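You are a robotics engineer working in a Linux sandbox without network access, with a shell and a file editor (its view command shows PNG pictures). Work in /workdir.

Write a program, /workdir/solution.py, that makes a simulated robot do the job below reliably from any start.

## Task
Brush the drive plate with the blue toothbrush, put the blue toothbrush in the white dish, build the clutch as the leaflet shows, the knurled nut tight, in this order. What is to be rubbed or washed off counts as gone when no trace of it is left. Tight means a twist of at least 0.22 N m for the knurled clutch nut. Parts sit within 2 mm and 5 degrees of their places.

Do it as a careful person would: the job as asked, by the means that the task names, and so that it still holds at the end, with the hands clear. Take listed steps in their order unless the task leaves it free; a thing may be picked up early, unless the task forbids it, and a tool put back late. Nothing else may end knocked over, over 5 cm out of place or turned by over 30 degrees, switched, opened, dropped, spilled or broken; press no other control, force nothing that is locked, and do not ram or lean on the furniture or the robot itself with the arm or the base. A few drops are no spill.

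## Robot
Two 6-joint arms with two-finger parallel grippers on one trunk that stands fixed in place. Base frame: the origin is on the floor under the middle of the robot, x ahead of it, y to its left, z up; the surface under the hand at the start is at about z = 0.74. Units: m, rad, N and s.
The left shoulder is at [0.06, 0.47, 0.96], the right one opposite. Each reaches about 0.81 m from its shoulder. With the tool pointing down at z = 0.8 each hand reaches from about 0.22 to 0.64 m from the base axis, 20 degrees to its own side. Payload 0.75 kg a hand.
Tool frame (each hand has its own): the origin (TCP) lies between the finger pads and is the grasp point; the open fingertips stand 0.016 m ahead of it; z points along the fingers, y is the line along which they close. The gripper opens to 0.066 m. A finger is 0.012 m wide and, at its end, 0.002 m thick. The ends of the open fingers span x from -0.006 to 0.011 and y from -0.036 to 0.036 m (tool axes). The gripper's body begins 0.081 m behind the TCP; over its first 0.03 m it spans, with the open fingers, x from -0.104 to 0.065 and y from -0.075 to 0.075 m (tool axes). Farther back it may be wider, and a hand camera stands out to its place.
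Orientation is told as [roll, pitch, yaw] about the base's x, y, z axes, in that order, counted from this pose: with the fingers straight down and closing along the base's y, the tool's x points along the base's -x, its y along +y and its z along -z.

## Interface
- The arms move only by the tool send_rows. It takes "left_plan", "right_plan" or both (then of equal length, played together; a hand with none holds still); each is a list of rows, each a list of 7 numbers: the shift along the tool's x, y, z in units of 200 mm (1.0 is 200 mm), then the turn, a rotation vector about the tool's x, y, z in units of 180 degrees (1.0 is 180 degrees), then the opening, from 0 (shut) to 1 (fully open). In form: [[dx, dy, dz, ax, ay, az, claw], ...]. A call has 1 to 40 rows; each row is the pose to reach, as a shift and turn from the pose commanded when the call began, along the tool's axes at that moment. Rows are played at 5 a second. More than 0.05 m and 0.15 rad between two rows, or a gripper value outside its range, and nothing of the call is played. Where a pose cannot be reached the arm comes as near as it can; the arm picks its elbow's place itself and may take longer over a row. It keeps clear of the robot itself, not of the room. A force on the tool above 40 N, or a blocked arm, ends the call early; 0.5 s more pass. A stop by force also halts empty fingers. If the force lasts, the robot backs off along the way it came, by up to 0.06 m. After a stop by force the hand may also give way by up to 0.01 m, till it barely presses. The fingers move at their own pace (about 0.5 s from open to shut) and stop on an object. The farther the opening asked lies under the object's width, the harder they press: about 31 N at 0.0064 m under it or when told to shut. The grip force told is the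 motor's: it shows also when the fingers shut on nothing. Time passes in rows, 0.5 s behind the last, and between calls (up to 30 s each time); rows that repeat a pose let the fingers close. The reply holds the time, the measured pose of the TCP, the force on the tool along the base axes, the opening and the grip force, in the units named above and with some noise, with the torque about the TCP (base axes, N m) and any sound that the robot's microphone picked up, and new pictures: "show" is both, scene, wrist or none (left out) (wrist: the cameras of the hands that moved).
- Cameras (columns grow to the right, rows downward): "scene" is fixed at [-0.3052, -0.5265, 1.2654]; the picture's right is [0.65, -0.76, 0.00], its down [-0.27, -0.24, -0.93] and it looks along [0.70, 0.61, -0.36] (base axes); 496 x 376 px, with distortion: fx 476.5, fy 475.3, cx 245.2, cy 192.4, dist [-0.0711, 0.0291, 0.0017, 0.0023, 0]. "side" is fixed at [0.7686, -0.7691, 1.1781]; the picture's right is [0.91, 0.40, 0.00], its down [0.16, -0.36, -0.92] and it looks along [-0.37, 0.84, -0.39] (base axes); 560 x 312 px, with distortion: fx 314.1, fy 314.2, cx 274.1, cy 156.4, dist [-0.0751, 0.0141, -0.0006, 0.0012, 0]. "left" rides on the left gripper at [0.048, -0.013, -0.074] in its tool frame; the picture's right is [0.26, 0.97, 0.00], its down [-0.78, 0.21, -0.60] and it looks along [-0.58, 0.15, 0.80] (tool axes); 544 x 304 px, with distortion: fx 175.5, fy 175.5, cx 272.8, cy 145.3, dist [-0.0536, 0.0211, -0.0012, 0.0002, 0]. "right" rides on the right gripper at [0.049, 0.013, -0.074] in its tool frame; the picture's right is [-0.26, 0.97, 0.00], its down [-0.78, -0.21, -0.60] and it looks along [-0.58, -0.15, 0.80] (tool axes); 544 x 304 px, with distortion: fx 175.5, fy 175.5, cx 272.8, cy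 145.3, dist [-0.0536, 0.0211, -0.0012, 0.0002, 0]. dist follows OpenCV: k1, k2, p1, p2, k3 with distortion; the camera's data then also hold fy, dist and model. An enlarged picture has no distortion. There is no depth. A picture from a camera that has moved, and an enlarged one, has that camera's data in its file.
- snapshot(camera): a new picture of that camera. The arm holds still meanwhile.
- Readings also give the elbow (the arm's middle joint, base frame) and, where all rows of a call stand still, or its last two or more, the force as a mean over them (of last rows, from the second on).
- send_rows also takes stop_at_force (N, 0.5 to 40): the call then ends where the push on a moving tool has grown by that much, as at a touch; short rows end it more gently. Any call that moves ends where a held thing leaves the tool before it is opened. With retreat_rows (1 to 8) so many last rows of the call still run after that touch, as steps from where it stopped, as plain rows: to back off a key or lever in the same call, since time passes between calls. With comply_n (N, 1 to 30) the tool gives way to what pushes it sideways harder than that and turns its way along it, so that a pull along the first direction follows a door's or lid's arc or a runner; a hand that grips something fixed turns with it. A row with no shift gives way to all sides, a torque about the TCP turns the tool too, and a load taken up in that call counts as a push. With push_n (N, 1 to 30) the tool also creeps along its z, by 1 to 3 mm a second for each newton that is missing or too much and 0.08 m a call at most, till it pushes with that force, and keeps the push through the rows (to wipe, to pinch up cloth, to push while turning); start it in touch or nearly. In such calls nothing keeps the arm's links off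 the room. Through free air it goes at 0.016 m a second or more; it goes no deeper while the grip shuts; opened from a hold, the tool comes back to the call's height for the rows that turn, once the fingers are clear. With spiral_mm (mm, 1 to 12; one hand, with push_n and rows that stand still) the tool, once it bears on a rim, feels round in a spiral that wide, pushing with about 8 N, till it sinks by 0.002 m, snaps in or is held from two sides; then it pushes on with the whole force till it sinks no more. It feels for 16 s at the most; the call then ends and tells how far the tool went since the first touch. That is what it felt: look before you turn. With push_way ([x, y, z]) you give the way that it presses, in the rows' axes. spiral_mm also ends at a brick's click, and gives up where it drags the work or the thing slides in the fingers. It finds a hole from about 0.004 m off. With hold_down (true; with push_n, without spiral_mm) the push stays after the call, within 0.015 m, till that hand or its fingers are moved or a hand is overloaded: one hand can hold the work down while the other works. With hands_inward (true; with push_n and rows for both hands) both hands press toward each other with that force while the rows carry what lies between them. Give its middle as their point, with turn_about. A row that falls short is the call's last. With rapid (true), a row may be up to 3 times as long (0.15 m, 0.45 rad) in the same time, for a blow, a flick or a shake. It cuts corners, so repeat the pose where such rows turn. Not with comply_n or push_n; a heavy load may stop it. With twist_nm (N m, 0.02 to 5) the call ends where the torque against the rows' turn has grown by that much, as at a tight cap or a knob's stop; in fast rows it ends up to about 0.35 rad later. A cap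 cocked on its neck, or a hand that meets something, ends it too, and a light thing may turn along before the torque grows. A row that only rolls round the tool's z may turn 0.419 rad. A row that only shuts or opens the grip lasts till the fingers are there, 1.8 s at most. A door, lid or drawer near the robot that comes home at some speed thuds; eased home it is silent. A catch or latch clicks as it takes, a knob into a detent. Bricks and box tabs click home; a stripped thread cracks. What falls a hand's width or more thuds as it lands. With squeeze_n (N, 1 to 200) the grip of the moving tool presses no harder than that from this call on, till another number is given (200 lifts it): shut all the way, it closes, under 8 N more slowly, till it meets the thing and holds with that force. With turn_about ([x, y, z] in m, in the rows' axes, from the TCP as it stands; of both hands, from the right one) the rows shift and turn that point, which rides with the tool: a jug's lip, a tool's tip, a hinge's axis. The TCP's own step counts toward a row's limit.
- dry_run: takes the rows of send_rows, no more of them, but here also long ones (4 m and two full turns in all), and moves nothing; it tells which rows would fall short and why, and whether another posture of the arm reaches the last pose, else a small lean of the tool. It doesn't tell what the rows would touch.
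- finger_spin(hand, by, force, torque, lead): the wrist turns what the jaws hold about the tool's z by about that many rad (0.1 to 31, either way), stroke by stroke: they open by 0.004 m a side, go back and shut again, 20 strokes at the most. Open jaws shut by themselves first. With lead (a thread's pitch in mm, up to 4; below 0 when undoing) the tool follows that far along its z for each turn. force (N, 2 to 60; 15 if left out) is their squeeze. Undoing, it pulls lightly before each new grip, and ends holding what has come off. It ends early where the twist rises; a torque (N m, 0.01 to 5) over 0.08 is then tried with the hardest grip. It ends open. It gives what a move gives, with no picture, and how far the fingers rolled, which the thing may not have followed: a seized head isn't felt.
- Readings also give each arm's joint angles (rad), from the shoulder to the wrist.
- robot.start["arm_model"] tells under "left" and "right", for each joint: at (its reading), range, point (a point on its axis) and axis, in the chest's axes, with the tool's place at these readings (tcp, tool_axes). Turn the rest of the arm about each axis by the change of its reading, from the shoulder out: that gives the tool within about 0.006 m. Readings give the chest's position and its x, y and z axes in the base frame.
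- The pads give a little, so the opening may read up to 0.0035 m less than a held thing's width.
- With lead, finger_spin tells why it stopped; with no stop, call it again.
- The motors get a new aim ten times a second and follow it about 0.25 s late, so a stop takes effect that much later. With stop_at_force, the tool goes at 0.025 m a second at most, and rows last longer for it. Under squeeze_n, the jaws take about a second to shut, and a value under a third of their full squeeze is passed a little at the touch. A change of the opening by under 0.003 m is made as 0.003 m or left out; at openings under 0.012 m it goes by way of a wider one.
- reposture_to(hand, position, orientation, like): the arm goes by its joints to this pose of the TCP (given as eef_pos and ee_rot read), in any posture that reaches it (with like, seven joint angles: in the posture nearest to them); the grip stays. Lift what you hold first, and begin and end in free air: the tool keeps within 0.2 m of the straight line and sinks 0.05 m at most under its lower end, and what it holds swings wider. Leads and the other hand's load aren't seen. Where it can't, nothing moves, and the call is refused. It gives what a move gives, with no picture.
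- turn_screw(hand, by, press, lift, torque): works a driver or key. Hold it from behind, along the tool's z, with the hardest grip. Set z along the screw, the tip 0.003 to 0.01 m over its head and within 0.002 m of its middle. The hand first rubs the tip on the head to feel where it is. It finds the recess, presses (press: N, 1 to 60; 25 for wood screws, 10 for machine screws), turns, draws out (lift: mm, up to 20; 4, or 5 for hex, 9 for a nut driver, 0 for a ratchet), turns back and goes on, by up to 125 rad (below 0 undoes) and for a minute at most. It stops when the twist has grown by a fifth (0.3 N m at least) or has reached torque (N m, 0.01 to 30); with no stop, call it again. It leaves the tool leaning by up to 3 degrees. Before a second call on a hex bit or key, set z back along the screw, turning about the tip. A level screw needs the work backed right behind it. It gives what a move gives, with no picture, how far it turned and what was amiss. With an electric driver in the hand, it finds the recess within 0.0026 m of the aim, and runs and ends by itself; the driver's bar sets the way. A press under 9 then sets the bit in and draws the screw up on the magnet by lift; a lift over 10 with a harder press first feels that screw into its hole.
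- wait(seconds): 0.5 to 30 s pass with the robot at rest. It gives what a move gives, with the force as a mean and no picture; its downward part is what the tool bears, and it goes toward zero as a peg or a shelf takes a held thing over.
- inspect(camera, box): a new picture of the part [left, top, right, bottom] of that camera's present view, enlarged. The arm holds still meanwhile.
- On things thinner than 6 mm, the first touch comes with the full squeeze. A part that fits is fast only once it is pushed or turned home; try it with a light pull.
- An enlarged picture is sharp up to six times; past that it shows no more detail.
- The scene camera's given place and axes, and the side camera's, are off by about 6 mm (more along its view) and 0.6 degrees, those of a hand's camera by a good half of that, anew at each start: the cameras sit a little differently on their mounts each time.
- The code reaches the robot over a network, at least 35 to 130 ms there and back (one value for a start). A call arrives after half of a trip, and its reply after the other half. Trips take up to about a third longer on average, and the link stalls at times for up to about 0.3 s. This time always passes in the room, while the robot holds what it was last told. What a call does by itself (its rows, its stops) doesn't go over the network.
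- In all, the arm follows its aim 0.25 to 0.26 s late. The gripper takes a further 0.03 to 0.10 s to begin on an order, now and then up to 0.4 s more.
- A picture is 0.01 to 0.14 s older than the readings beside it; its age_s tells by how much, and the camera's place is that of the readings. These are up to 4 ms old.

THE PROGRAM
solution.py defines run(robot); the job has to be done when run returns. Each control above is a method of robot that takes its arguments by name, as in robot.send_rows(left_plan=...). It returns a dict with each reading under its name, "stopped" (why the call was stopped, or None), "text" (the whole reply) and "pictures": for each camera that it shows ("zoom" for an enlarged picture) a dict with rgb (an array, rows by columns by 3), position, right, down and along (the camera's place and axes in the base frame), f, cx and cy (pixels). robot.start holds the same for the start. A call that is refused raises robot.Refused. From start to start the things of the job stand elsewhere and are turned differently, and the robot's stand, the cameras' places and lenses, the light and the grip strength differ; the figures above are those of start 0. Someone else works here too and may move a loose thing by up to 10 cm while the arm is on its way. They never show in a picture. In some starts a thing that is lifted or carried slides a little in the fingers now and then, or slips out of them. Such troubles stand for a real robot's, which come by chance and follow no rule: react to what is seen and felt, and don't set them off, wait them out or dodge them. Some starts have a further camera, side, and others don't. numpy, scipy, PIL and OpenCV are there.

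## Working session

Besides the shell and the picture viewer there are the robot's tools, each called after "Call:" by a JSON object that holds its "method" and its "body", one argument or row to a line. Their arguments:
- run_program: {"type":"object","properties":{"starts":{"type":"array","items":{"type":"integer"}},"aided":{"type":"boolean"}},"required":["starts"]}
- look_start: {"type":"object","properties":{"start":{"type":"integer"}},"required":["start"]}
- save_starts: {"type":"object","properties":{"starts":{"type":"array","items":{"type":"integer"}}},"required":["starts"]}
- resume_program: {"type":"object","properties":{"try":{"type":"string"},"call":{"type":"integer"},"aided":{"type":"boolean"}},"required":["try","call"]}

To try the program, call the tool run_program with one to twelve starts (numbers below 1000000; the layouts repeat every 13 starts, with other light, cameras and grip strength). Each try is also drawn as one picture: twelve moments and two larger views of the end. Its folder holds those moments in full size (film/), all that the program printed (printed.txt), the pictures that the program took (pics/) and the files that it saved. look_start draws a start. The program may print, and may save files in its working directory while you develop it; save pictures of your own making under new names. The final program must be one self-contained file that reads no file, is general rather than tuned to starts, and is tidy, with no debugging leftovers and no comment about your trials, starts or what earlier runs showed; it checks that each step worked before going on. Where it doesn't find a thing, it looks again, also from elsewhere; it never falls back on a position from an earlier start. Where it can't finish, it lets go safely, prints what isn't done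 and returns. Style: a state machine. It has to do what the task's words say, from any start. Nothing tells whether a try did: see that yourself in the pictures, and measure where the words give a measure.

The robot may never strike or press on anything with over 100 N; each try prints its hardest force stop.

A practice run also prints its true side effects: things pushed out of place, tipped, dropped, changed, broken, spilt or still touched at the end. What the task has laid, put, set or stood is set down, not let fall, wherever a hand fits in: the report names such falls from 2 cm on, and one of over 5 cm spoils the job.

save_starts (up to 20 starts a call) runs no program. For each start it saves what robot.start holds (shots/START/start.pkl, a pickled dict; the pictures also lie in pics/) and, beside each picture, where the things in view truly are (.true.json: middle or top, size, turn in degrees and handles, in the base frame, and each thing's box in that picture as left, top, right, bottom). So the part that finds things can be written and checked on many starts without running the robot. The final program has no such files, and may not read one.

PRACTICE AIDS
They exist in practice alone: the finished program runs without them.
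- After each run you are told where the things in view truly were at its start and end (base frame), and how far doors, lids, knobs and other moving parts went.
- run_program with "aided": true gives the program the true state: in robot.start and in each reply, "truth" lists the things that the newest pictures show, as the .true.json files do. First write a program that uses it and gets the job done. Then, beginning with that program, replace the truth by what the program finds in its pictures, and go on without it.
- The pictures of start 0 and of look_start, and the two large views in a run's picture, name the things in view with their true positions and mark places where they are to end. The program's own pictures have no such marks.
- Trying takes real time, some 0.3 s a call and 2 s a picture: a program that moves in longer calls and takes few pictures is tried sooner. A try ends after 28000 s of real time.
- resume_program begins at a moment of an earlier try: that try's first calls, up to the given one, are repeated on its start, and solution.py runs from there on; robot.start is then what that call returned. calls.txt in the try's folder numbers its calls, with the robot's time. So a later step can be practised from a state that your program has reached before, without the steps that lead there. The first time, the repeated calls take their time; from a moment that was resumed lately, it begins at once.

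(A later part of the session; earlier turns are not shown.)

```bash
cd /workdir && cat src/k_hand.py src/l_team.py
```

```text
# ----------------------------------------------------------------------------- a hand at work

class Mishap(Exception):
    """A step went wrong in a way that a fresh look may mend."""


class Search:
    """Where an opening may be, given the places at which a part has met its rim."""

    GRID = np.stack(np.meshgrid(*[np.arange(-4, 4.01, 0.2)] * 2), -1) * MM

    def __init__(self, window):
        self.window = window
        self.belief = (1 + np.sum(self.GRID ** 2, -1) / MM ** 2) ** -2.0

    def missed(self, place):
        self.belief *= 1 - 0.85 * np.exp(-np.sum((self.GRID - place) ** 2, -1) / self.window ** 2)

    def best(self):
        chance = cv2.GaussianBlur(self.belief, (0, 0), 0.6 * self.window / (0.2 * MM))
        return np.r_[self.GRID[np.unravel_index(np.argmax(chance), chance.shape)], 0]


PLAIN_SHARE = {PLATE: 0.6, BRUSH: 0.93}       # a fit that finds this much of the outline needs no rival


class Hand(Arm):
    """An arm at work: it looks at things, takes them and sets them down."""

    def __init__(self, robot, name, world):
        super().__init__(robot, name)
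        self.world, self.calibration = world, Calibration(self)
        self.held = None            # the thing in the hand
        self.hold = None            # the grip that was chosen for it
        self.grasp = None           # the tool's pose in that thing's frame, as last seen

    # -- travelling

    def bulk(self):
        """Points on the hand and on what it holds, in the tool frame."""
        points = np.r_[finger_points(max(self.width, self.claw * OPENING)), BODY]
        return np.r_[points, move(inv(self.grasp), self.held.kind.points)] if self.held else points

    def travel(self, T):
        """Go to a pose, as low as is safe but over everything on the way."""
        points = self.bulk()
        poses = [self.tool_at(q) for q in [self.goal] + self.sweep(self.joints_for(T))]
        lifts = np.pad([self.world.lift(move(P, points)) for P in poses], 1, "edge")
        way = [self.raised(P, lifts[k:k + 3].max()) for k, P in enumerate(poses)]
        route = self.line(way[0], 15 * MM) + [self.joints_for(way[0])] * int(lifts[0] > 10 * MM)
        for start, end in zip(way, way[1:]):
            route += self.line(end, 40 * MM, start)
        route += [route[-1]] * int(lifts[-1] > 10 * MM) + self.line(T, 12 * MM, way[-1])
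        self.need(self.send(route + route[-1:], learn=length(route[-1] - self.goal)))

    def need(self, arrived):
        """Raise a mishap if a move was cut short or the held thing has gone."""
        if self.held and (self.width < 0.5 * self.hold.width or self.says("left the tool")):
            lost = self.let_go()
            self.world.drop(lost)
            raise Mishap(f"the {lost.kind.name} slipped out of the hand")
        if not arrived:
            raise Mishap(f"the {self.name} arm was stopped")

    def park(self):
        side = np.sign(self.chain.shoulder[1])
        self.travel(pose(self.chain.shoulder + [0.32 if self.held else 0.24, 0.04 * side, -0.02], leaning(0.15 * side, 0)))

    def view_pose(self, point, distance, turn=0.0, lean=0.0):
        """A pose from which the camera sees a point behind the fingers."""
        home, points = self.bearing(point), self.bulk()
        for farther in (0, 0.03, 0.06):
            for angle in sorted(np.arange(-0.3, 1.1, 0.05), key=lambda angle: abs(angle - lean)):
                R = rot(polar(angle, home - np.pi / 2)) @ leaning(home + turn, 0)
                ray = unit(R @ [-0.3, self.mount[1, 3] * (40 if self.held else -5), 1.0])
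                T = pose(point - ray * (distance + farther) - R @ self.mount[:3, 3], R)
                if self.strain(T) < 4 and self.world.clearance(move(T, points)) >= 20 * MM:
                    return T
        return None

    def view(self, point, distance, turn=0.0, lean=0.0):
        """Go where the camera sees a point; False if there is no such place."""
        self.claw = self.claw if self.held else 1.0
        T = self.view_pose(point, distance, turn, lean)
        if T is not None:
            self.travel(T)
        return T is not None

    # -- looking

    def picture(self, points, margin=0.0, of_held=False):
        """A picture enlarged round points in the room, with the fingers and a brush in them struck out."""
        points = (points[:, None] + polar(margin, spokes(4))).reshape(-1, 3)
        view = self.look(move(inv(self.tool @ self.mount), points))
        mask_fingers(view, self.width, self.mount)
        if self.held and self.held.kind is BRUSH and not of_held:
            mask(view, move(inv(self.grasp @ self.mount), BRUSH.points))
        return view

    def camera(self, view):
        return self.tool_at(view.q) @ self.mount

    def hiders(self, view, thing):
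        """What may hide a thing, with its pose in the camera."""
        back = inv(self.camera(view))
        near = [(other.kind.shape, back @ other.T) for other in self.world.things
                if other is not thing and other.kind.shape.solids
                and length(other.middle - thing.middle) < other.kind.radius + thing.kind.radius + 0.02]
        if self.held and self.held is not thing:
            near.append((self.held.kind.shape, inv(self.grasp @ self.mount)))
        return near

    def learn_mount(self, least):
        """Find how the camera sits on the hand, from the fingers at two openings.
        False if less than that share of their outline shows, or the two pictures disagree."""
        T, sights = inv(self.mount), []
        for width in (0.6 * OPENING, OPENING):
            self.grip(width)
            shape = finger_shape(self.width, self.mount)
            sights.append((self.look(move(T, shape.rows[:, :3]), 0.3), shape))

        def guess(view, shape):
            matches = [view.match(shape, shifted(T, UP * depth), 0.14 * view.f, blur=1.5)
                       for depth in np.arange(-21, 22, 3) * MM]
            return pose(max(matches, key=lambda match: match[0])[1][:3, 3], T[:3, :3])

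        fits = max(([refine(shape, start, [(view, np.eye(4), [])], scatter(8 * MM, 0.01), 10, T)
                     for view, shape in sights] for start in [guess(*sight) for sight in sights]),
                   key=lambda fits: fits[0].share + fits[1].share)
        self.note("mount", *sights[0], fits[0])
        self.note("mount", *sights[1], fits[1])
        if min(fit.share for fit in fits) < least or length((fits[0].T - fits[1].T)[:3, 3]) > 1.8 * MM:
            return False
        for fit in fits:
            self.calibration.add_mount(fit)
        return True

    def seek(self, view, thing, doubt, turn):
        """Fit a thing that may be this far off its pose to a picture."""
        spread = self.calibration.doubt(view, thing.T, thing.spot) + thing.spread(doubt, turn)
        fit = locate(view, thing.kind.shape, inv(self.camera(view)) @ thing.T,
                     spread + scatter(2.5 * MM, DEG) * thing.landmark, self.hiders(view, thing))
        if thing.kind in DISCS and thing.level is None and other_disc(view, thing.kind, fit.T):
            fit.share = 0.0
        return fit

    def credit(self, view, thing, doubt, turn):
        """How much a picture speaks for a thing, and its pose there. A loose fit needs much of the outline in view."""
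        fit = self.seek(view, thing, doubt, turn)
        if thing.kind is BRUSH and not brush_colours(view, fit.T, thing.lying):
            fit.share = 0.0
        in_view = 1.0 if thing.level else fit.count / (0.4 * len(thing.kind.shape.rows))
        return min(fit.share, in_view), self.camera(view) @ fit.T

    def hunt(self, view, kind, place):
        """The thing that best fits a wide picture, if one may have fallen round a place."""
        for other in self.world.all(kind):
            if not other.fitted:
                mask(view, move(inv(self.camera(view)), other.points))
        camera = self.camera(view)
        matches = [view.match(kind.shape, inv(camera) @ T, 110, blur=2.0, step=2)
                   for height in np.arange(4, 80, 14) * MM
                   for T, _ in Thing(kind, flat(*place[:2], TABLE + height)).postures(0.0, 0.8)]
        credit, T = max((self.credit(view, Thing(kind, camera @ T, None), 8 * MM, np.pi)
                         for _, T in sorted(matches, key=lambda match: -match[0])[:5]), key=lambda found: found[0])
        return [Thing(kind, T, None)] if credit > 0.5 else []

    def sight(self, thing, doubt, turn, view=None):
        """Look at a thing that may be this far off its pose, and correct the pose.
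        A landmark also improves the calibration. False if the thing is not there."""
        calibration = self.calibration
        view = view or self.picture(thing.points, 3 * doubt + 3 * MM)
        fit = self.seek(view, thing, doubt, turn)
        self.note("sight", view, thing.kind, fit, thing.T)
        if fit.share < 0.5 or fit.count < 20:
            return False
        if thing.landmark:
            if thing.spot not in calibration.spots:
                thing.spot = Spot(self.camera(view) @ fit.T, thing.level)
            calibration.add(view, thing.spot, fit)
            fit = refine(thing.kind.shape, fit.T, [(view, np.eye(4), self.hiders(view, thing))],
                         calibration.doubt(view, thing.spot.T, thing.spot), 2,
                         inv(self.camera(view)) @ thing.spot.T)
        thing.T = self.camera(view) @ fit.T
        if thing.level is not None and not thing.lying:
            thing.T = flat(*(thing.middle - UP * thing.kind.height / 2), yaw_of(thing.T))
        return True

    def recognise(self, thing, aside=0.0, lean=0.0):
        """Look at a thing from close by, in whichever way it may lie; False if it is not there."""
        if not self.view(thing.middle, 0.12 + 0.8 * min(thing.kind.radius, 0.1), aside, lean):
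            return False
        doubt, enough = (8 * MM, PLAIN_SHARE.get(thing.kind, 0.8)) if thing.level else (14 * MM, 0.9)
        turn = np.pi if thing.kind in LANDMARKS and not thing.known else 8 * DEG
        view, thing.spot = self.picture(thing.points, 3 * doubt + 3 * MM), None
        for other in self.world.all(SPRING) if thing.kind is SPRING else []:
            if other is not thing and other.fitted:
                mask(view, move(inv(self.camera(view)), other.points))
        before, best, needed = (thing.T, thing.level), None, 0.0
        for thing.T, thing.level in [before] + thing.postures(self.bearing(thing.middle)):
            share, _ = self.credit(view, thing, doubt, turn)
            if share > max(needed + 0.07 * (thing.level != before[1]), 0.5 if thing.level else 0.7):
                best, needed = (thing.T, thing.level), share + 0.05
                if share > enough:
                    break
        thing.T, thing.level = best or before
        if not (self.sight(thing, doubt, turn, view) and best):
            thing.T, thing.level = before
            return False
        on_table = flat(*thing.T[:2, 3], TABLE, yaw_of(thing.T))
        if thing.level is None and thing.sits_in(on_table):
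            thing.T, thing.level = on_table, TABLE
        if thing.rest and not thing.rest.known and thing.level:
            self.see_rest(view, thing)
        thing.known = True
        return True

    def see_rest(self, view, disc):
        """Find how the rest under a disc is turned."""
        rest, camera = disc.rest, self.camera(view)
        rest.T = flat(*disc.T[:2, 3], disc.T[2, 3] - REST, yaw_of(rest.T))
        fit = locate(view, rest.kind.shape, inv(camera) @ rest.T,
                     scatter(np.array([2, 2, 0.5]) * MM, np.array([0.3, 0.3, 6]) * DEG), self.hiders(view, rest))
        self.note("sight", view, rest.kind, fit, rest.T)
        T = camera @ fit.T if fit.share > 0.5 else rest.T
        rest.T, rest.known = flat(*T[:2, 3], TABLE, yaw_of(T)), True

    def note(self, *what):
        pass

    def calibrate(self, thing, distance):
        """Look at a thing from five sides, to find the errors in the arm's readings."""
        seen, doubt, turn = 0, 15 * MM, 5 * DEG
        for aside, lean, scale in ((0, 0, 1.1), (1.2, 0.3, 1), (-1.2, 0.15, 1), (0, 0.6, 1), (-0.3, 0.1, 0.9)):
            if self.view(thing.middle, distance * scale, aside, lean) and self.sight(thing, doubt, turn):
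                seen, doubt, turn = seen + 1, 2 * MM, DEG
        return seen >= 4

    def check_hold(self, loose):
        """See how the thing lies in the hand; `loose` widens the search for it."""
        kind, G = self.held.kind, self.grasp
        self.held.T = self.tool @ inv(G)
        view = self.picture(self.held.points, 5 * MM * loose + 3 * MM, of_held=True)
        pads = carry(flat(*move(G, TIP), np.arctan2(-G[0, 1], G[1, 1])))
        turns = np.array([0.4, 1.5, 0.3] if kind is BRUSH else [0.4, 1, 2]) * DEG
        spread = pads @ scatter(np.array([1, 0.3, 0.5]) * MM, turns) @ pads.T
        fit, wide = (locate(view, kind.shape, inv(G @ self.mount), spread * scale ** 2, self.hiders(view, self.held))
                     for scale in (loose, 6))
        self.note("hold", view, kind, fit, self.held.T, wide)
        if wide.share > max(fit.share + 0.07, 0.55):
            fit = wide
        if fit.share > 0.42 and fit.count > 12:
            self.grasp = inv(self.mount @ fit.T)

    # -- taking and setting down

    def reach(self, thing, grip, rise):
        """Bring the open fingers down from a height into place for a grip on a thing."""
        self.claw = grip.opening / OPENING
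        self.travel(shifted(thing.T @ grip.T, UP * rise))
        if not self.sight(thing, 2 * MM, 1.5 * DEG):
            raise Mishap(f"the {thing.kind.name} is not where it was")
        T = thing.T @ grip.T
        self.need(self.poise(shifted(T, UP * 5 * MM), within=1.0 * MM))
        for attempt in range(5):
            self.need(self.stroke(shifted(T, -UP * 1.2 * MM * grip.flush), 9 * MM, not grip.flush))
            miss = self.miss(T)
            self.note("take", miss)
            if length(miss[:2]) < 1.5 * MM and (grip.flush or abs(miss[2]) < grip.slack):
                break

    def take(self, thing, grip):
        """Come down on a thing, close on it and lift it."""
        self.reach(thing, grip, thing.kind.height + 14 * MM)
        self.grip(0, 6, squeeze_n=200)
        G = inv(thing.T) @ self.tool
        self.note("closed", self.miss(thing.T @ grip.T))
        if not -4 * MM < self.width - grip.width < 2.5 * MM:
            self.release(grip.opening, 30 * MM)
            raise Mishap(f"the fingers missed the {thing.kind.name}")
        self.held, self.hold = thing, grip
        self.grasp = G @ pose((0, (inv(G) @ grip.T)[1, 3], 0))
        self.world.things.remove(thing)
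        self.burden(thing.kind.weight)
        self.need(self.slide(self.raised(thing.T @ grip.T, 35 * MM), 6 * MM))
        self.check_hold(2.5)

    def let_go(self):
        """Give the held thing back to the world, where the hand last had it."""
        thing, self.held = self.held, None
        thing.T, thing.spot, thing.rest, thing.level = self.tool @ inv(self.grasp), None, None, None
        self.world.things.append(thing)
        self.burden(-thing.kind.weight)
        return thing

    def release(self, opening, rise):
        """Open the fingers and draw the hand straight up."""
        if self.held:
            self.let_go()
        self.ease()
        self.grip(opening)
        self.slide(self.raised(self.tool, rise), 6 * MM)

    def held_miss(self, T):
        """By what the held thing is off from a pose."""
        return (self.tool @ inv(self.grasp))[:3, 3] - T[:3, 3]

    def enter(self, gate, depth, window):
        """Peck the held part that deep past a rim that it meets at the pose `gate`; False if it will not go."""
        search, bias = Search(window), np.zeros(3)
        for _ in range(12):
            aim = search.best()
            self.need(self.stroke(shifted(gate, aim + bias - UP * (depth + 2.7 * MM)) @ self.grasp, depth + 8 * MM))
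            miss = self.held_miss(gate)
            self.note("peck", miss, aim, bias)
            if miss[2] < -depth:
                return True
            search.missed(miss[:2])
            bias[:2] = np.clip(bias + 0.5 * (aim - miss), -1.5 * MM, 1.5 * MM)[:2]
        return False

    def settle(self, T):
        """Lower the held part to a pose until it bears; the height by which it stays short."""
        self.need(self.slide(shifted(T, -UP * 1.5 * MM) @ self.grasp, 3 * MM))
        for beyond in (3.5 * MM, 5.5 * MM):
            if self.held_miss(T)[2] > 1.5 * MM:
                self.need(self.slide(shifted(T, -UP * beyond) @ self.grasp, 3 * MM))
        self.note("settle", self.held_miss(T))
        return self.held_miss(T)[2]

    def set_down(self, place):
        """Stand the held thing in a place and let go of it."""
        thing = self.held
        self.travel(shifted(place, UP * 20 * MM) @ self.grasp)
        self.check_hold(1.5)
        low = max(0.0, -move(self.grasp, finger_points(self.width))[:, 2].min())
        self.need(self.poise(shifted(place, UP * (low + 5 * MM)) @ self.grasp, within=1.5 * MM))
        self.need(self.stroke(shifted(place, UP * (low - 0.7 * MM)) @ self.grasp, 8 * MM))
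        self.note("set", self.held_miss(place))
        self.release(self.width + 10 * MM, 40 * MM)
        thing.T = flat(*thing.T[:2, 3], place[2, 3], yaw_of(thing.T) - yaw_of(place)) @ pose(axes=place[:3, :3])
        thing.level = TABLE if tilt_of(place) < DEG else None


# ----------------------------------------------------------------------------- both hands

ROWS = (0.33, 0.5, 0.67)
SCANS = {"left": [(x, y) for y, way in ((0.56, 1), (0.27, -1), (-0.02, 1)) for x in ROWS[::way]],
         "right": [(x, y) for y, way in ((-0.33, 1), (-0.04, -1)) for x in ROWS[::way]]}
FIELD = np.array([[0.11, 0.2, 0], [0.11, -0.2, 0], [-0.11, 0.17, 0], [-0.11, -0.17, 0]])


class Team:
    """Both hands, of which one at a time is out over the table, and their search for things."""

    def __init__(self, robot):
        self.world = World()
        self.planner = Planner(self.world)
        self.left, self.right = self.hands = [Hand(robot, name, self.world) for name in ("left", "right")]
        self.out = self.right

    def use(self, hand):
        if self.out is not hand:
            self.out.park()
            self.out = hand
        return hand

    def scan(self, hand, places=None, shift=(0, 0)):
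        """Pictures from high over some places, or else over the hand's whole side of the table."""
        self.use(hand)
        points = [np.r_[np.add(place[:2], shift), TABLE] for place in (SCANS[hand.name] if places is None else places)]
        return [(hand, hand.picture(point + FIELD)) for point in points
                if hand.view(point, 0.34, -0.8 * hand.bearing(point), 0.15)]

    def take_stock(self, shots):
        """Enter what the pictures show of the things that are still missing; True if none is left."""
        charts = {height: Chart(shots, height) for height in {height for height, _ in STOCK.values()}}
        for kind, (height, _) in STOCK.items():
            missing = kind.count - len(self.world.all(kind))
            for thing in charts[height].things(kind, self.world)[:missing] if missing else []:
                self.world.add(thing)
        self.world.ground = np.vstack([thing.points[:, :2] for thing in self.world.things if thing.kind is not LEAFLET])
        return all(len(self.world.all(kind)) == kind.count for kind in STOCK)

    def guesses(self, kind, shots, near):
        """The things of a kind that pictures may show: those lying flat, then those fallen near a place."""
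        for height in {STOCK[kind][0], 4 * MM}:
            for thing in Chart(shots, height).things(kind, self.world)[:2]:
                thing.level = None if kind is BRUSH else thing.level
                yield thing
        for hand, view in shots if near is not None and kind in LANDMARKS else []:
            yield from hand.hunt(view, kind, near)

    def search(self, kind, hand, near=None):
        """Look for a thing round a place, and then all over the table."""
        other = self.right if hand is self.left else self.left
        rounds = [] if near is None else [(hand, [near], near), (hand, near + polar(0.12, spokes(4)), near)]
        for scanner, places, middle in rounds + [(hand, None, None), (other, None, None)]:
            for thing in self.guesses(kind, self.scan(scanner, places), middle):
                self.world.add(thing)
                if scanner.recognise(thing):
                    return thing
                self.world.things.remove(thing)
        raise Mishap(f"no {kind.name} is to be found")

    def loose(self, kind):
        """The things of a kind that are not on the jig; they are sought if none is known."""
        things = [thing for thing in self.world.all(kind) if not thing.fitted]
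        return things or [self.search(kind, self.out)]

    def find(self, hand, thing):
        """The thing as seen from close by, or the one that is found in its stead."""
        sides = [(0, 0)] if thing.level else [(0, 0), (0.9, 0.3), (-0.9, 0.2)]
        if any(self.use(hand).recognise(thing, *side) for side in sides):
            return thing
        self.world.things.remove(thing)
        try:
            return self.search(thing.kind, hand, thing.middle)
        except Mishap:
            self.world.things.append(thing)
            raise

    def align(self, by_left, by_right):
        """Make both arms agree on a point that they have seen."""
        ways = [np.cross(UP, by_left - hand.chain.shoulder)[:2] * sign for hand, sign in zip(self.hands, (1, -1))]
        angles = np.linalg.solve(np.column_stack(ways), (by_right - by_left)[:2])
        if np.abs(angles).max() > 8 * DEG:
            raise Mishap("the arms do not agree on where the drive plate lies")
        turn, _ = [hand.calibration.swing(angle) for hand, angle in zip(self.hands, angles)]
        for thing in self.world.things:
            thing.T = turn @ thing.T

    def shift(self, thing, user, onward, limit=np.inf):
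        """Move a part to where its user can work with it; False if that would cost more than the limit."""
        plans = {hand: self.planner.shift(hand, thing, user, onward, limit) for hand in self.hands if not hand.held}
        hand = min(plans, key=lambda hand: plans[hand][2])
        if plans[hand][2] >= limit:
            if limit == np.inf:
                raise Mishap(f"the {thing.kind.name} is out of reach")
            return False
        if tilt_of(plans[hand][1]) > LEAN / 2:
            self.find(hand, self.world.one(PLATE))
        thing = self.find(hand, thing)
        grip, place, cost = self.planner.shift(hand, thing, user, onward)
        if cost < np.inf:
            self.take(hand, thing, grip)
            hand.set_down(place)
            thing.moves += 1
        return True

    def take(self, hand, thing, grip):
        self.planner.failed.append(thing.T @ grip.T)
        self.use(hand).take(thing, grip)
        self.planner.failed.pop()

    def put_down(self, hand):
        """Stand the held thing on a free part of the table."""
        spots = self.world.free_spots(hand.held, [hand.chain.shoulder])
        for spot in spots:
            place = self.planner.place_for(hand, [flat(*(spot + UP * MM), yaw) for yaw in HEADINGS], 30 * MM)
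            if place is not None:
                return self.use(hand).set_down(shifted(place, -UP * MM))
        raise Mishap(f"there is no room for the {hand.held.kind.name}")
```

```bash
cd /workdir && cat src/j_plan.py src/i_a_world.py
```

```text
# ----------------------------------------------------------------------------- grips

class Grip:
    """A way to hold a part: the tool's pose in the part's frame, and the openings for it."""

    def __init__(self, T, width, gap, cost=0.0, slack=1 * MM, flush=False):
        self.T, self.width, self.opening = T, width, min(width + 2 * gap, OPENING)
        self.cost = cost
        self.slack = slack          # by how much its height may be off
        self.flush = flush          # the fingertips stand on what the part lies on


def pinch(middle, heading, tilt, low):
    """The tool's pose that has the pads' middle line at a point, and their ends at height low."""
    pad = finger_corners(0.0, 1)[[0, 1, 5, 4]] @ leaning(0, tilt).T
    pad[:, 2] += (lift := low - pad[:, 2].min())
    across = [a[0] + (b[0] - a[0]) * (middle[2] - a[2]) / (b[2] - a[2])
              for a, b in zip(pad, np.roll(pad, -1, 0)) if (a[2] - middle[2]) * (b[2] - middle[2]) < 0]
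    return flat(middle[0], middle[1], 0, heading) @ pose((-np.mean(across), 0, lift), leaning(0, tilt))


TILTS = np.array([0, 10, 18, 25, 30, 35, 40, 45, 50]) * DEG
HEADINGS = spokes(24)

# For the round parts: width, room beside each finger, slack, and the choices of the fingertips'
# height, the height of the hold and their cost.
ROUND_GRIPS = {PLATE: (28.4, 9, 3, [(18, 28, 0)]), COVER: (40, 9, 1.5, [(5, 9, 0)]),
               NUT: (35, 9, 1.5, [(3.5, 9, 0)]), SPRING: (10.4, 8, 1.8, [(11, 17, 0), (15, 19, 1)])}
# For the discs: the inner and outer radius of the wall, at the tabs or teeth and between them.
WALL_GRIPS = {FRICTION: [(30.8, 54.45), (30.8, 49.45)], STEEL: [(26.65, 50), (30.35, 50)]}


def grips_for(thing):
    """All the ways to take a thing as it lies, the best first."""
    if thing.lying and thing.kind is SPRING:
        hold = move(thing.T, UP * 15 * MM) - UP * SPRING.radius
        ground = inv(thing.T) @ flat(*hold, np.arctan2(thing.T[1, 2], thing.T[0, 2]) + np.pi)
        return [Grip(ground @ pinch((0, 0, SPRING.radius), 0, tilt, 1.5 * MM), 10.4 * MM, 8 * MM)
                for tilt in np.arange(35, 60, 5) * DEG]
    if thing.lying and thing.kind is BRUSH:
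        return [Grip(inv(ON_BACK) @ pinch(move(ON_BACK, BRUSH_TAIL), 0, tilt, 0), 13 * MM, 8 * MM,
                     (TILTS[-1] - tilt) * 8, flush=True) for tilt in TILTS[:1:-1]]
    return usual_grips(thing.kind)


@cache
def usual_grips(kind):
    if kind is BRUSH:
        grips = [Grip(pinch(BRUSH_HOLD, 0, tilt, 11 * MM), 12 * MM, 10 * MM, tilt ** 2, 1.3 * MM) for tilt in TILTS[:6]]
    elif kind in DISCS:
        grips = wall_grips(kind)
    else:
        width, gap, slack, holds = ROUND_GRIPS[kind]
        grips = [Grip(pinch((0, 0, hold * MM), heading, tilt, low * MM), width * MM, gap * MM,
                      cost + 2 * tilt ** 2, slack * MM)
                 for low, hold, cost in holds for tilt in TILTS for heading in HEADINGS]
    return sorted(grips, key=lambda grip: grip.cost)


def wall_grips(kind):
    """A disc is too wide for the hand, so it is taken by its wall: one finger goes into its bore.
    The hold is sure only where the fingertips reach below the disc or stand square on the ground.
    At a tooth, only a well slanted finger keeps clear of the jig's stud."""
    below = max(1.2 * MM, 4 * MM - kind.height)
    for index, angle in enumerate(spokes(2 * round(2 * np.pi / kind.shape.period))):
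        inner, outer = np.array(WALL_GRIPS[kind][index % 2]) * MM
        middle = polar((inner + outer) / 2, angle, kind.height / 2)
        for heading, tilt in product((angle + np.pi / 2, angle - np.pi / 2), TILTS):
            cost = 3 * (index % 2) + 2 * tilt ** 2 + 1.5 * (inner < 28 * MM and tilt < 33 * DEG)
            yield Grip(pinch(middle, heading, tilt, -below), outer - inner, 5.5 * MM, cost)
            yield Grip(pinch(middle, heading, tilt, 0), outer - inner, 5.5 * MM,
                       cost + 4 + AWKWARD * min(2.0, tilt / TILTS[1]), flush=True)


BRUSH_HOLD = np.array([67, 0, 17.5]) * MM       # over the bristles, so that they settle flat on the work
BRUSH_TAIL, BRUSH_TOE = np.array([[-78, 0, 21.3], [89, 0, 5]]) * MM
BRISTLES = np.array([67, 0, 5.3]) * MM
SCRUBBING = pose(axes=rot([0, -3.2 * DEG, 0])) @ pose(-BRISTLES)    # the brush, from the middle of the bristles
BRISTLE_RIM = np.array([(x, y, 0) for x in (-22, -11, 0, 11, 22) for y in (-6, 6)]) * MM
# The choices for a brush stroke: its radius on the plate, its angle off the wanted one, half its
# length, and the brush's turn from the arm's direction.
STROKES = np.array(list(product((34, 38, 42, 47, 52), (0, -12, 12, -24, 24), (16, 12, 9),
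                                range(-135, 136, 15)))) * [MM, DEG, MM, DEG]


class Planner:
    """Chooses grips, places and strokes that the arms can reach and that leave room for the hand."""

    def __init__(self, world):
        self.world = world
        self.failed = []            # poses of the tool at which a taking went wrong

    def cost(self, arm, T, width, rise, thing):
        """The cost of a pose of the tool that is come down on from a height. A stretched arm lands less surely."""
        cost = arm.strain(T)
        if cost < np.inf:
            cost += 0.3 * arm.strain(shifted(T, UP * rise)) + max(0.0, (arm.chain.stretch(T) - 0.545) / 0.025) ** 2
        if cost < np.inf:
            cost += self.world.crowding(T, width, thing)
        return cost

    def taking(self, arm, thing, grip):
        T = thing.T @ grip.T
        cost = grip.cost + self.cost(arm, T, grip.opening, 30 * MM, thing)
        if cost < np.inf and thing.kind in DISCS:
            tips = np.r_[finger_points(grip.opening, 12 * MM), finger_points(grip.width, 12 * MM)]
            room = self.world.clearance(move(T, tips) + UP * 2.5 * MM * grip.flush, [thing], 3 * MM)
            cost += (2 - room / (1.5 * MM)) ** 2 if room > 0.5 * MM else np.inf
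        return cost + sum(2 for other in self.failed if length(step_of(inv(T) @ other) / ALIKE) < 1)

    def taking_later(self, arm, thing):
        """The least cost of taking a thing once the clutch stands on the jig."""
        self.world.things.append(Thing(CLUTCH, self.world.one(JIG).T))
        cost = self.best(arm, thing, lambda grip: (0.0, None))[2]
        self.world.things.pop()
        return cost

    def placing(self, arm, thing, places, rise=30 * MM):
        """A function that tells for a grip on the thing the least cost of the places, and that place."""
        @cache
        def cost(numbers, width):
            return self.cost(arm, np.reshape(numbers, (4, 4)), width + 5 * MM, rise, thing)

        return cache(lambda grip: min(((cost(tuple((place @ grip.T).round(5).ravel()), grip.width), place)
                                       for place in places), key=lambda option: option[0], default=(np.inf, None)))

    def best(self, arm, thing, placing, limit=np.inf):
        """The best grip on a thing for placing it, the place, and their cost, if that is below the limit."""
        best = None, None, np.inf
        for grip in grips_for(thing):
            if grip.cost >= limit:
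                break
            if grip.cost + arm.strain(thing.T @ grip.T) < limit and grip.cost + placing(grip)[0] < limit:
                cost = self.taking(arm, thing, grip) + placing(grip)[0]
                if cost < limit:
                    best, limit = (grip, placing(grip)[1], cost), cost
        return best

    def place_for(self, hand, places, rise):
        """The best of the places for the thing as it lies in the hand; None if none will do."""
        costs = [self.cost(hand, place @ hand.grasp, hand.width + 5 * MM, rise, hand.held) for place in places]
        return places[int(np.argmin(costs))] if min(costs, default=np.inf) < np.inf else None

    def stands(self, thing, shoulders):
        """The poses in which a thing may be put by. A disc may also lean on the drive plate's rim,
        which leaves room for the fingertips beneath it."""
        stands = [flat(*spot) for spot in self.world.free_spots(thing, shoulders)]
        for plate in self.world.all(PLATE) if thing.kind in DISCS else []:
            for spot in self.world.free_spots(thing, shoulders, plate):
                stands.append(pose(spot + UP * 50 * MM * LEAN, rot(unit(np.cross(plate.middle - spot, UP)) * LEAN)))
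        return stands

    def shift(self, hand, thing, user, onward, limit=np.inf):
        """The grip and the place with which a hand best puts a part ready for its user, and their cost.
        onward(part, limit) tells the cost of the work that is to follow."""
        best, period = (None, None, np.inf), thing.kind.shape.period or HEADINGS[1]
        least = self.best(hand, thing, lambda grip: (0.0, None), limit)[2]
        for stand, first in product(self.stands(thing, [hand.chain.shoulder, user.chain.shoulder]),
                                    np.arange(0, period - 0.01, max(HEADINGS[1], period / 12))):
            if least >= limit:
                break
            places = [stand @ flat(0, 0, 0, yaw) for yaw in spokes(round(2 * np.pi / period), first)]
            self.world.things.remove(thing)
            later = onward(Thing(thing.kind, places[0]), limit - least)
            self.world.things.append(thing)
            if later < limit - least:
                placing = self.placing(hand, thing, [shifted(place, UP * MM) for place in places])
                grip, place, cost = self.best(hand, thing, placing, limit - later)
                if grip:
                    best, limit = (grip, shifted(place, -UP * MM), later + cost), later + cost - 0.1
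        return best

    def coaxing(self, hand, disc):
        """The grip, in the jig's frame, whose inner finger stands on the hub within the high side
        of a hanging disc, and draws that side over the hub's edge as it closes; None if there is none."""
        jig = self.world.one(JIG).T
        T, options = inv(jig) @ disc.T, []
        high = -T[:2, 3] - 40 * MM * T[:2, 2]
        for aside, side, tilt in product(np.array([0, -15, 15, -30, 30]) * DEG, (1, -1), TILTS):
            angle = np.arctan2(high[1], high[0]) + aside
            start = (WALL_GRIPS[disc.kind][0][0] - 3.5) * MM + T[:3, 3] @ polar(1, angle)
            pull, low = min(32 * MM - start, 16 * MM), HUB_TOP + 0.8 * MM
            grip = Grip(pinch(polar(start + pull + 15 * MM, angle, low + MM), angle + side * np.pi / 2, tilt, low),
                        30 * MM, pull, flush=True)
            options.append((self.cost(hand, jig @ grip.T, grip.opening, 30 * MM, disc) + 6 * aside ** 2 + tilt ** 2, grip))
        cost, grip = min(options, key=lambda option: option[0])
        return grip if cost < np.inf else None

    def somersault(self, hand, brush, grasp):
        """The tool's path that lays a toothbrush, held by its tail, down on its bristles, and where it
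        comes to lie. The brush starts steeply on its toe and swivels in the fingers as they sink."""
        pitches = np.arange(72, -2, -3.5) * DEG
        poses = [pose(axes=rot([0, pitch, 0])) @ pose(-BRUSH_TOE) for pitch in pitches]
        steep, swivel = tilt_of(poses[0] @ grasp), pose(-move(inv(grasp), BRUSH_TAIL))
        path = np.array([pose(move(T, BRUSH_TAIL) - UP * 4 * MM, leaning(np.pi, -min(steep, 0.35 + 1.4 * pitch))) @ swivel
                         for T, pitch in zip(poses, pitches)])
        body, laid = np.vstack([move(T, BODY) for T in path[::4]]), move(poses[-1], np.linspace(BRUSH_TAIL, BRUSH_TOE, 18))
        best, ground = (np.inf, None, None), outline_of(self.world.ground)
        for x, y, yaw in product(np.arange(0.2, 0.75, 0.02), np.arange(-0.6, 0.3, 0.02), HEADINGS):
            place = flat(x, y, TABLE, yaw)
            if cv2.pointPolygonTest(ground, (x, y), True) < -15 * MM or hand.strain(place @ path[0]) >= best[0]:
                continue
            room = min(self.world.clearance(move(place, laid) * [1, 1, 0] + UP * (TABLE + 4 * MM), [brush], floor=False),
                       self.world.clearance(move(place, body), [brush]))
            if room > 10 * MM:
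                cost = max(hand.strain(place @ T) for T in path[::4]) + (20 * MM - room) / (4 * MM)
                best = min(best, (cost, place @ path, place @ poses[-1]), key=lambda option: option[0])
        return best

    def rubbing(self, hand, plate, grasp):
        """The cost of a brush stroke on each eighth of the plate's place, from the arm's far side on."""
        home = hand.bearing(plate.middle) - yaw_of(plate.T)
        return np.array([self.stroke(hand, plate, home + angle, grasp)[2] for angle in spokes(8, np.pi / 8)])

    def stroke(self, hand, plate, angle, grasp):
        """The tool's pose in the middle of a brush stroke near an angle on the plate, half its length,
        and its cost. Strokes swing about the shoulder, whose lag then tells how hard the bristles bear."""
        radius, off, half, aside = STROKES.T
        middle = move(plate.T, polar(radius, angle + off, FACE))
        home = np.arctan2(*(middle - hand.chain.shoulder).T[1::-1])
        way = polar(half, home + np.pi / 2)
        points = np.r_[finger_points(14 * MM), move(inv(grasp), BRUSH.points)]

        def from_hub(points):
            """How far from the plate's axis points that ride with the bristles come, in each stroke."""
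            passed = ((middle - plate.middle)[:, None] + way[:, None] * [[-1], [0], [1]]) @ [[1], [1j], [0]]
            return np.abs(passed + np.exp(1j * (home + aside))[:, None, None] * (points @ [1, 1j, 0]))

        riding, swept = move(SCRUBBING @ grasp, points), from_hub(BRISTLE_RIM)
        costs = (off / 0.3) ** 2 + (16 * MM - half) / (10 * MM) + (swept.max((1, 2)) - 54 * MM).clip(0) / (12 * MM)
        costs[swept.min((1, 2)) < 20.5 * MM] = np.inf
        costs[from_hub(riding[riding[:, 2] < PLATE.height]).min((1, 2)) < 18 * MM] = np.inf
        ignore, best = [plate] + self.world.all(BRUSH), (None, 0.0, AWKWARD)
        for k in np.argsort(costs):
            if costs[k] >= best[2]:
                break
            T = flat(*middle[k], home[k] + aside[k]) @ SCRUBBING @ grasp
            cost = costs[k] + hand.strain(T)
            if cost < best[2]:
                passed = np.vstack([move(T, points) + side * way[k] for side in (-1, 1)] + [move(T, BODY)])
                if self.world.clearance(passed + UP * 5 * MM, ignore) > 8 * MM:
                    best = T, half[k], cost
        return best

    def turns(self, hand, nut):
        """The grip on the nut that allows the longest turns, and the yaws from and to which it turns."""
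        home, options = hand.bearing(nut.middle), []
        for tilt in TILTS:
            grasp, ends = pinch((0, 0, 9 * MM), 0, tilt, 3.5 * MM), []
            for way in (5 * DEG, -5 * DEG):
                yaw = home
                while abs(yaw - home) < 2.3 and self.cost(hand, flat(*nut.T[:3, 3], yaw + way) @ grasp,
                                                          NUT_OPENING, 10 * MM, nut) < 6:
                    yaw += way
                ends.append(yaw)
            options.append((ends[0] - ends[1] - tilt, grasp, *ends))
        return max(options, key=lambda option: option[0])[1:]


ALIKE = np.repeat([10 * MM, 0.3], 3)        # poses that differ by less count as the same
NUT_OPENING = 46 * MM
LEAN = 4.3 * DEG            # of a disc that lies on the drive plate's rim


# ----------------------------------------------------------------------------- what lies where

class Thing:
    """Something on the table, where it was last seen."""

    def __init__(self, kind, T, level=TABLE):
        self.kind, self.T = kind, T
        self.level = level          # the height that it lies flat on, if that is known
        self.spot = None            # its place in the calibration, for as long as it stays put
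        self.rest = None            # what it lies on, if not on the table
        self.known = False          # it has been seen from close by
        self.moves = 0              # how often it has been moved to a handier place
        self.fitted = False

    @property
    def middle(self):
        return move(self.T, UP * self.kind.height / 2)

    @property
    def points(self):
        return move(self.T, self.kind.points)

    @property
    def lying(self):
        """Whether it has fallen over."""
        return self.T[2, 2] < 0.7

    @property
    def landmark(self):
        return self.kind in LANDMARKS and self.level is not None and not self.fitted

    def sits_in(self, seat):
        off = inv(seat) @ self.T
        return length(off[:2, 3]) < 2 * MM and abs(off[2, 3]) + 0.5 * self.kind.reach * tilt_of(off) < 2.3 * MM

    def spread(self, doubt, turn):
        """The covariance, in its own frame, of its pose if it may be this far off along the table."""
        rise, tilt = (0, 0) if self.level is not None else (max(doubt / 2, 2 * MM), max(10 * doubt, 2 * DEG))
        back = carry(pose(axes=self.T[:3, :3].T))
        return back @ scatter([doubt, doubt, rise], [tilt, tilt, turn]) @ back.T

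    def postures(self, bearing, steepest=0.4):
        """The other ways in which the thing may lie at its place, with their levels."""
        upright = flat(*self.T[:3, 3], yaw_of(self.T))
        if self.kind is BRUSH:
            ground = flat(*self.T[:2, 3], TABLE, yaw_of(self.T))
            over = (ground @ ON_BRISTLES, None) if self.lying else (ground @ ON_BACK, TABLE)
            return [(T @ flat(0, 0, 0, turn), level) for T, level in ((self.T, self.level), over) for turn in (0, np.pi)][1:]
        if self.kind is SPRING:
            on_side = pose((-SPRING.height / 2, 0, SPRING.radius), rot([0, np.pi / 2, 0]))
            return [(flat(*self.T[:3, 3], bearing + yaw) @ on_side, self.level)
                    for yaw in np.arange(100, 270, 20) * DEG if not self.lying]
        leans = [polar(lean, spokes(round(1 + 23 * lean))) for lean in np.arange(0, steepest + 0.1, 0.2)]
        return [(upright @ pose(axes=rot(lean)), None) for lean in np.vstack(leans) if self.kind is not DISH]


AWKWARD = 8                 # the cost of a pose that is taken only for want of a better one


class World:
    """The things that are known, and the room that they leave."""

    CARRY = 45 * MM             # nothing travels lower than this over the table

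    def __init__(self):
        self.things = []
        self.ground = np.zeros((0, 2))      # points where things were found, so that there is table

    def all(self, kind):
        return [thing for thing in self.things if thing.kind is kind]

    def one(self, kind):
        return self.all(kind)[0]

    def add(self, thing):
        """Enter a thing, and its rest unless that is known already."""
        if thing.rest:
            known = [rest for rest in self.all(thing.rest.kind) if length(rest.middle - thing.rest.middle) < 0.04]
            self.things += [] if known else [thing.rest]
            thing.rest = (known or [thing.rest])[0]
        self.things.append(thing)

    def vacancy(self, kind, place):
        """How believable it is, from 0 to 1, that one more such thing lies at a place."""
        belief = 1.0
        for thing in self.things:
            if thing.kind is LEAFLET:
                belief *= (place - thing.T[:2, 3]) @ unit(thing.T[:2, 0]) < 0
            elif thing.kind is kind:
                belief *= length(place - thing.middle[:2]) > kind.radius + 8 * MM
            elif thing.kind is not DISC_REST and within(thing.points, place):
                belief = min(belief, 0.5)
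        return belief

    def clearance(self, points, ignore=(), enough=20 * MM, floor=True):
        """How far the nearest of the points is from the robot's platform, any thing or, with floor, the table."""
        low, high = points.min(0), points.max(0)
        least = min(enough, low[2] - TABLE) if floor else enough
        if low[0] < PLATFORM[0] + least:
            least = min(least, np.max(points[:, ::2] - PLATFORM, 1).min())
        for thing in self.things:
            kind, place = thing.kind, thing.T[:3, 3]
            if thing not in ignore and length(place - place.clip(low, high)) < kind.reach + least:
                local = (points - place) @ thing.T[:3, :3]
                near = local[np.all(np.abs(local - kind.box[0]) < kind.box[1] + max(least, 0.0), 1)]
                least = min(least, kind.shape.distance(near).min()) if len(near) else least
        return least

    def lift(self, points):
        """How much higher the points have to be to pass over everything."""
        lift = max(0.0, TABLE + self.CARRY - points[:, 2].min())
        while lift < 0.2 and self.clearance(points + UP * lift) < 20 * MM:
            lift += 8 * MM
        return lift

    def drop(self, thing):
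        """Let a thing fall straight down, on whatever is under its rim."""
        thing.T, thing.known = flat(*thing.T[:3, 3], yaw_of(thing.T)), False
        rim = thing.kind.points[np.linalg.norm(thing.kind.points[:, :2], axis=1) > 0.9 * thing.kind.radius]
        rim = np.r_[rim, rim * [0.85, 0.85, 1]]
        while (room := self.clearance(move(thing.T, rim), [thing])) > 2 * MM:
            thing.T = shifted(thing.T, -UP * room)
        if thing.kind in (SPRING, NUT) and thing.T[2, 3] < TABLE + 3 * MM:
            thing.T[2, 3] = thing.level = TABLE

    def crowding(self, T, width, thing):
        """How tight a pose is for the hand that is at a thing; infinite if it does not fit.
        At a disc, the fingertips come right down on what lies below."""
        points = move(T, finger_points(width)) + UP * (4 if thing.kind in DISCS else 0.5) * MM
        fingers = self.clearance(points, [thing], 4 * MM)
        room = self.clearance(move(T, BODY)) if fingers > 0 else 0.0
        if room < 1 * MM:
            return np.inf
        return 2 * (1 - fingers / (4 * MM)) ** 2 + 2 * (1 - room / (20 * MM)) ** 2 + AWKWARD * (room < 6 * MM)

    def free_spots(self, thing, shoulders, prop=None):
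        """Places with room for a thing, the best for arms with these shoulders first.
        With a prop, they are those at which the thing overlaps its rim."""
        taken = np.vstack([other.points[:, :2] for other in self.things if other not in (thing, prop)])
        outline = outline_of(self.ground)
        spots = np.mgrid[0.2:0.8:0.01, -0.6:0.7:0.01].reshape(2, -1).T
        if prop:
            spots = (prop.middle + polar(95 * MM, spokes(48)))[:, :2]
        spots = spots[[cv2.pointPolygonTest(outline, tuple(spot.tolist()), False) > 0 for spot in spots]]
        room = cKDTree(taken).query(spots)[0] - thing.kind.radius
        far = np.max([np.linalg.norm(spots - shoulder[:2], axis=1) for shoulder in shoulders], 0)
        cost = 4 * (1 - room / 0.035).clip(0) ** 2 + ((far - 0.5) / 0.1).clip(0) ** 2
        chosen = []
        for index in np.argsort(cost):
            if room[index] > 4 * MM and all(length(spots[index] - spot[:2]) > 0.025 for spot in chosen):
                chosen.append(np.r_[spots[index], TABLE])
            if len(chosen) == 6:
                break
        return chosen


def outline_of(points):
    return cv2.convexHull(points[:, :2].astype(np.float32))


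def within(points, place):
    """Whether a place lies within the outline of some points, seen from above."""
    return cv2.pointPolygonTest(outline_of(points), tuple(place[:2].tolist()), False) > 0
```

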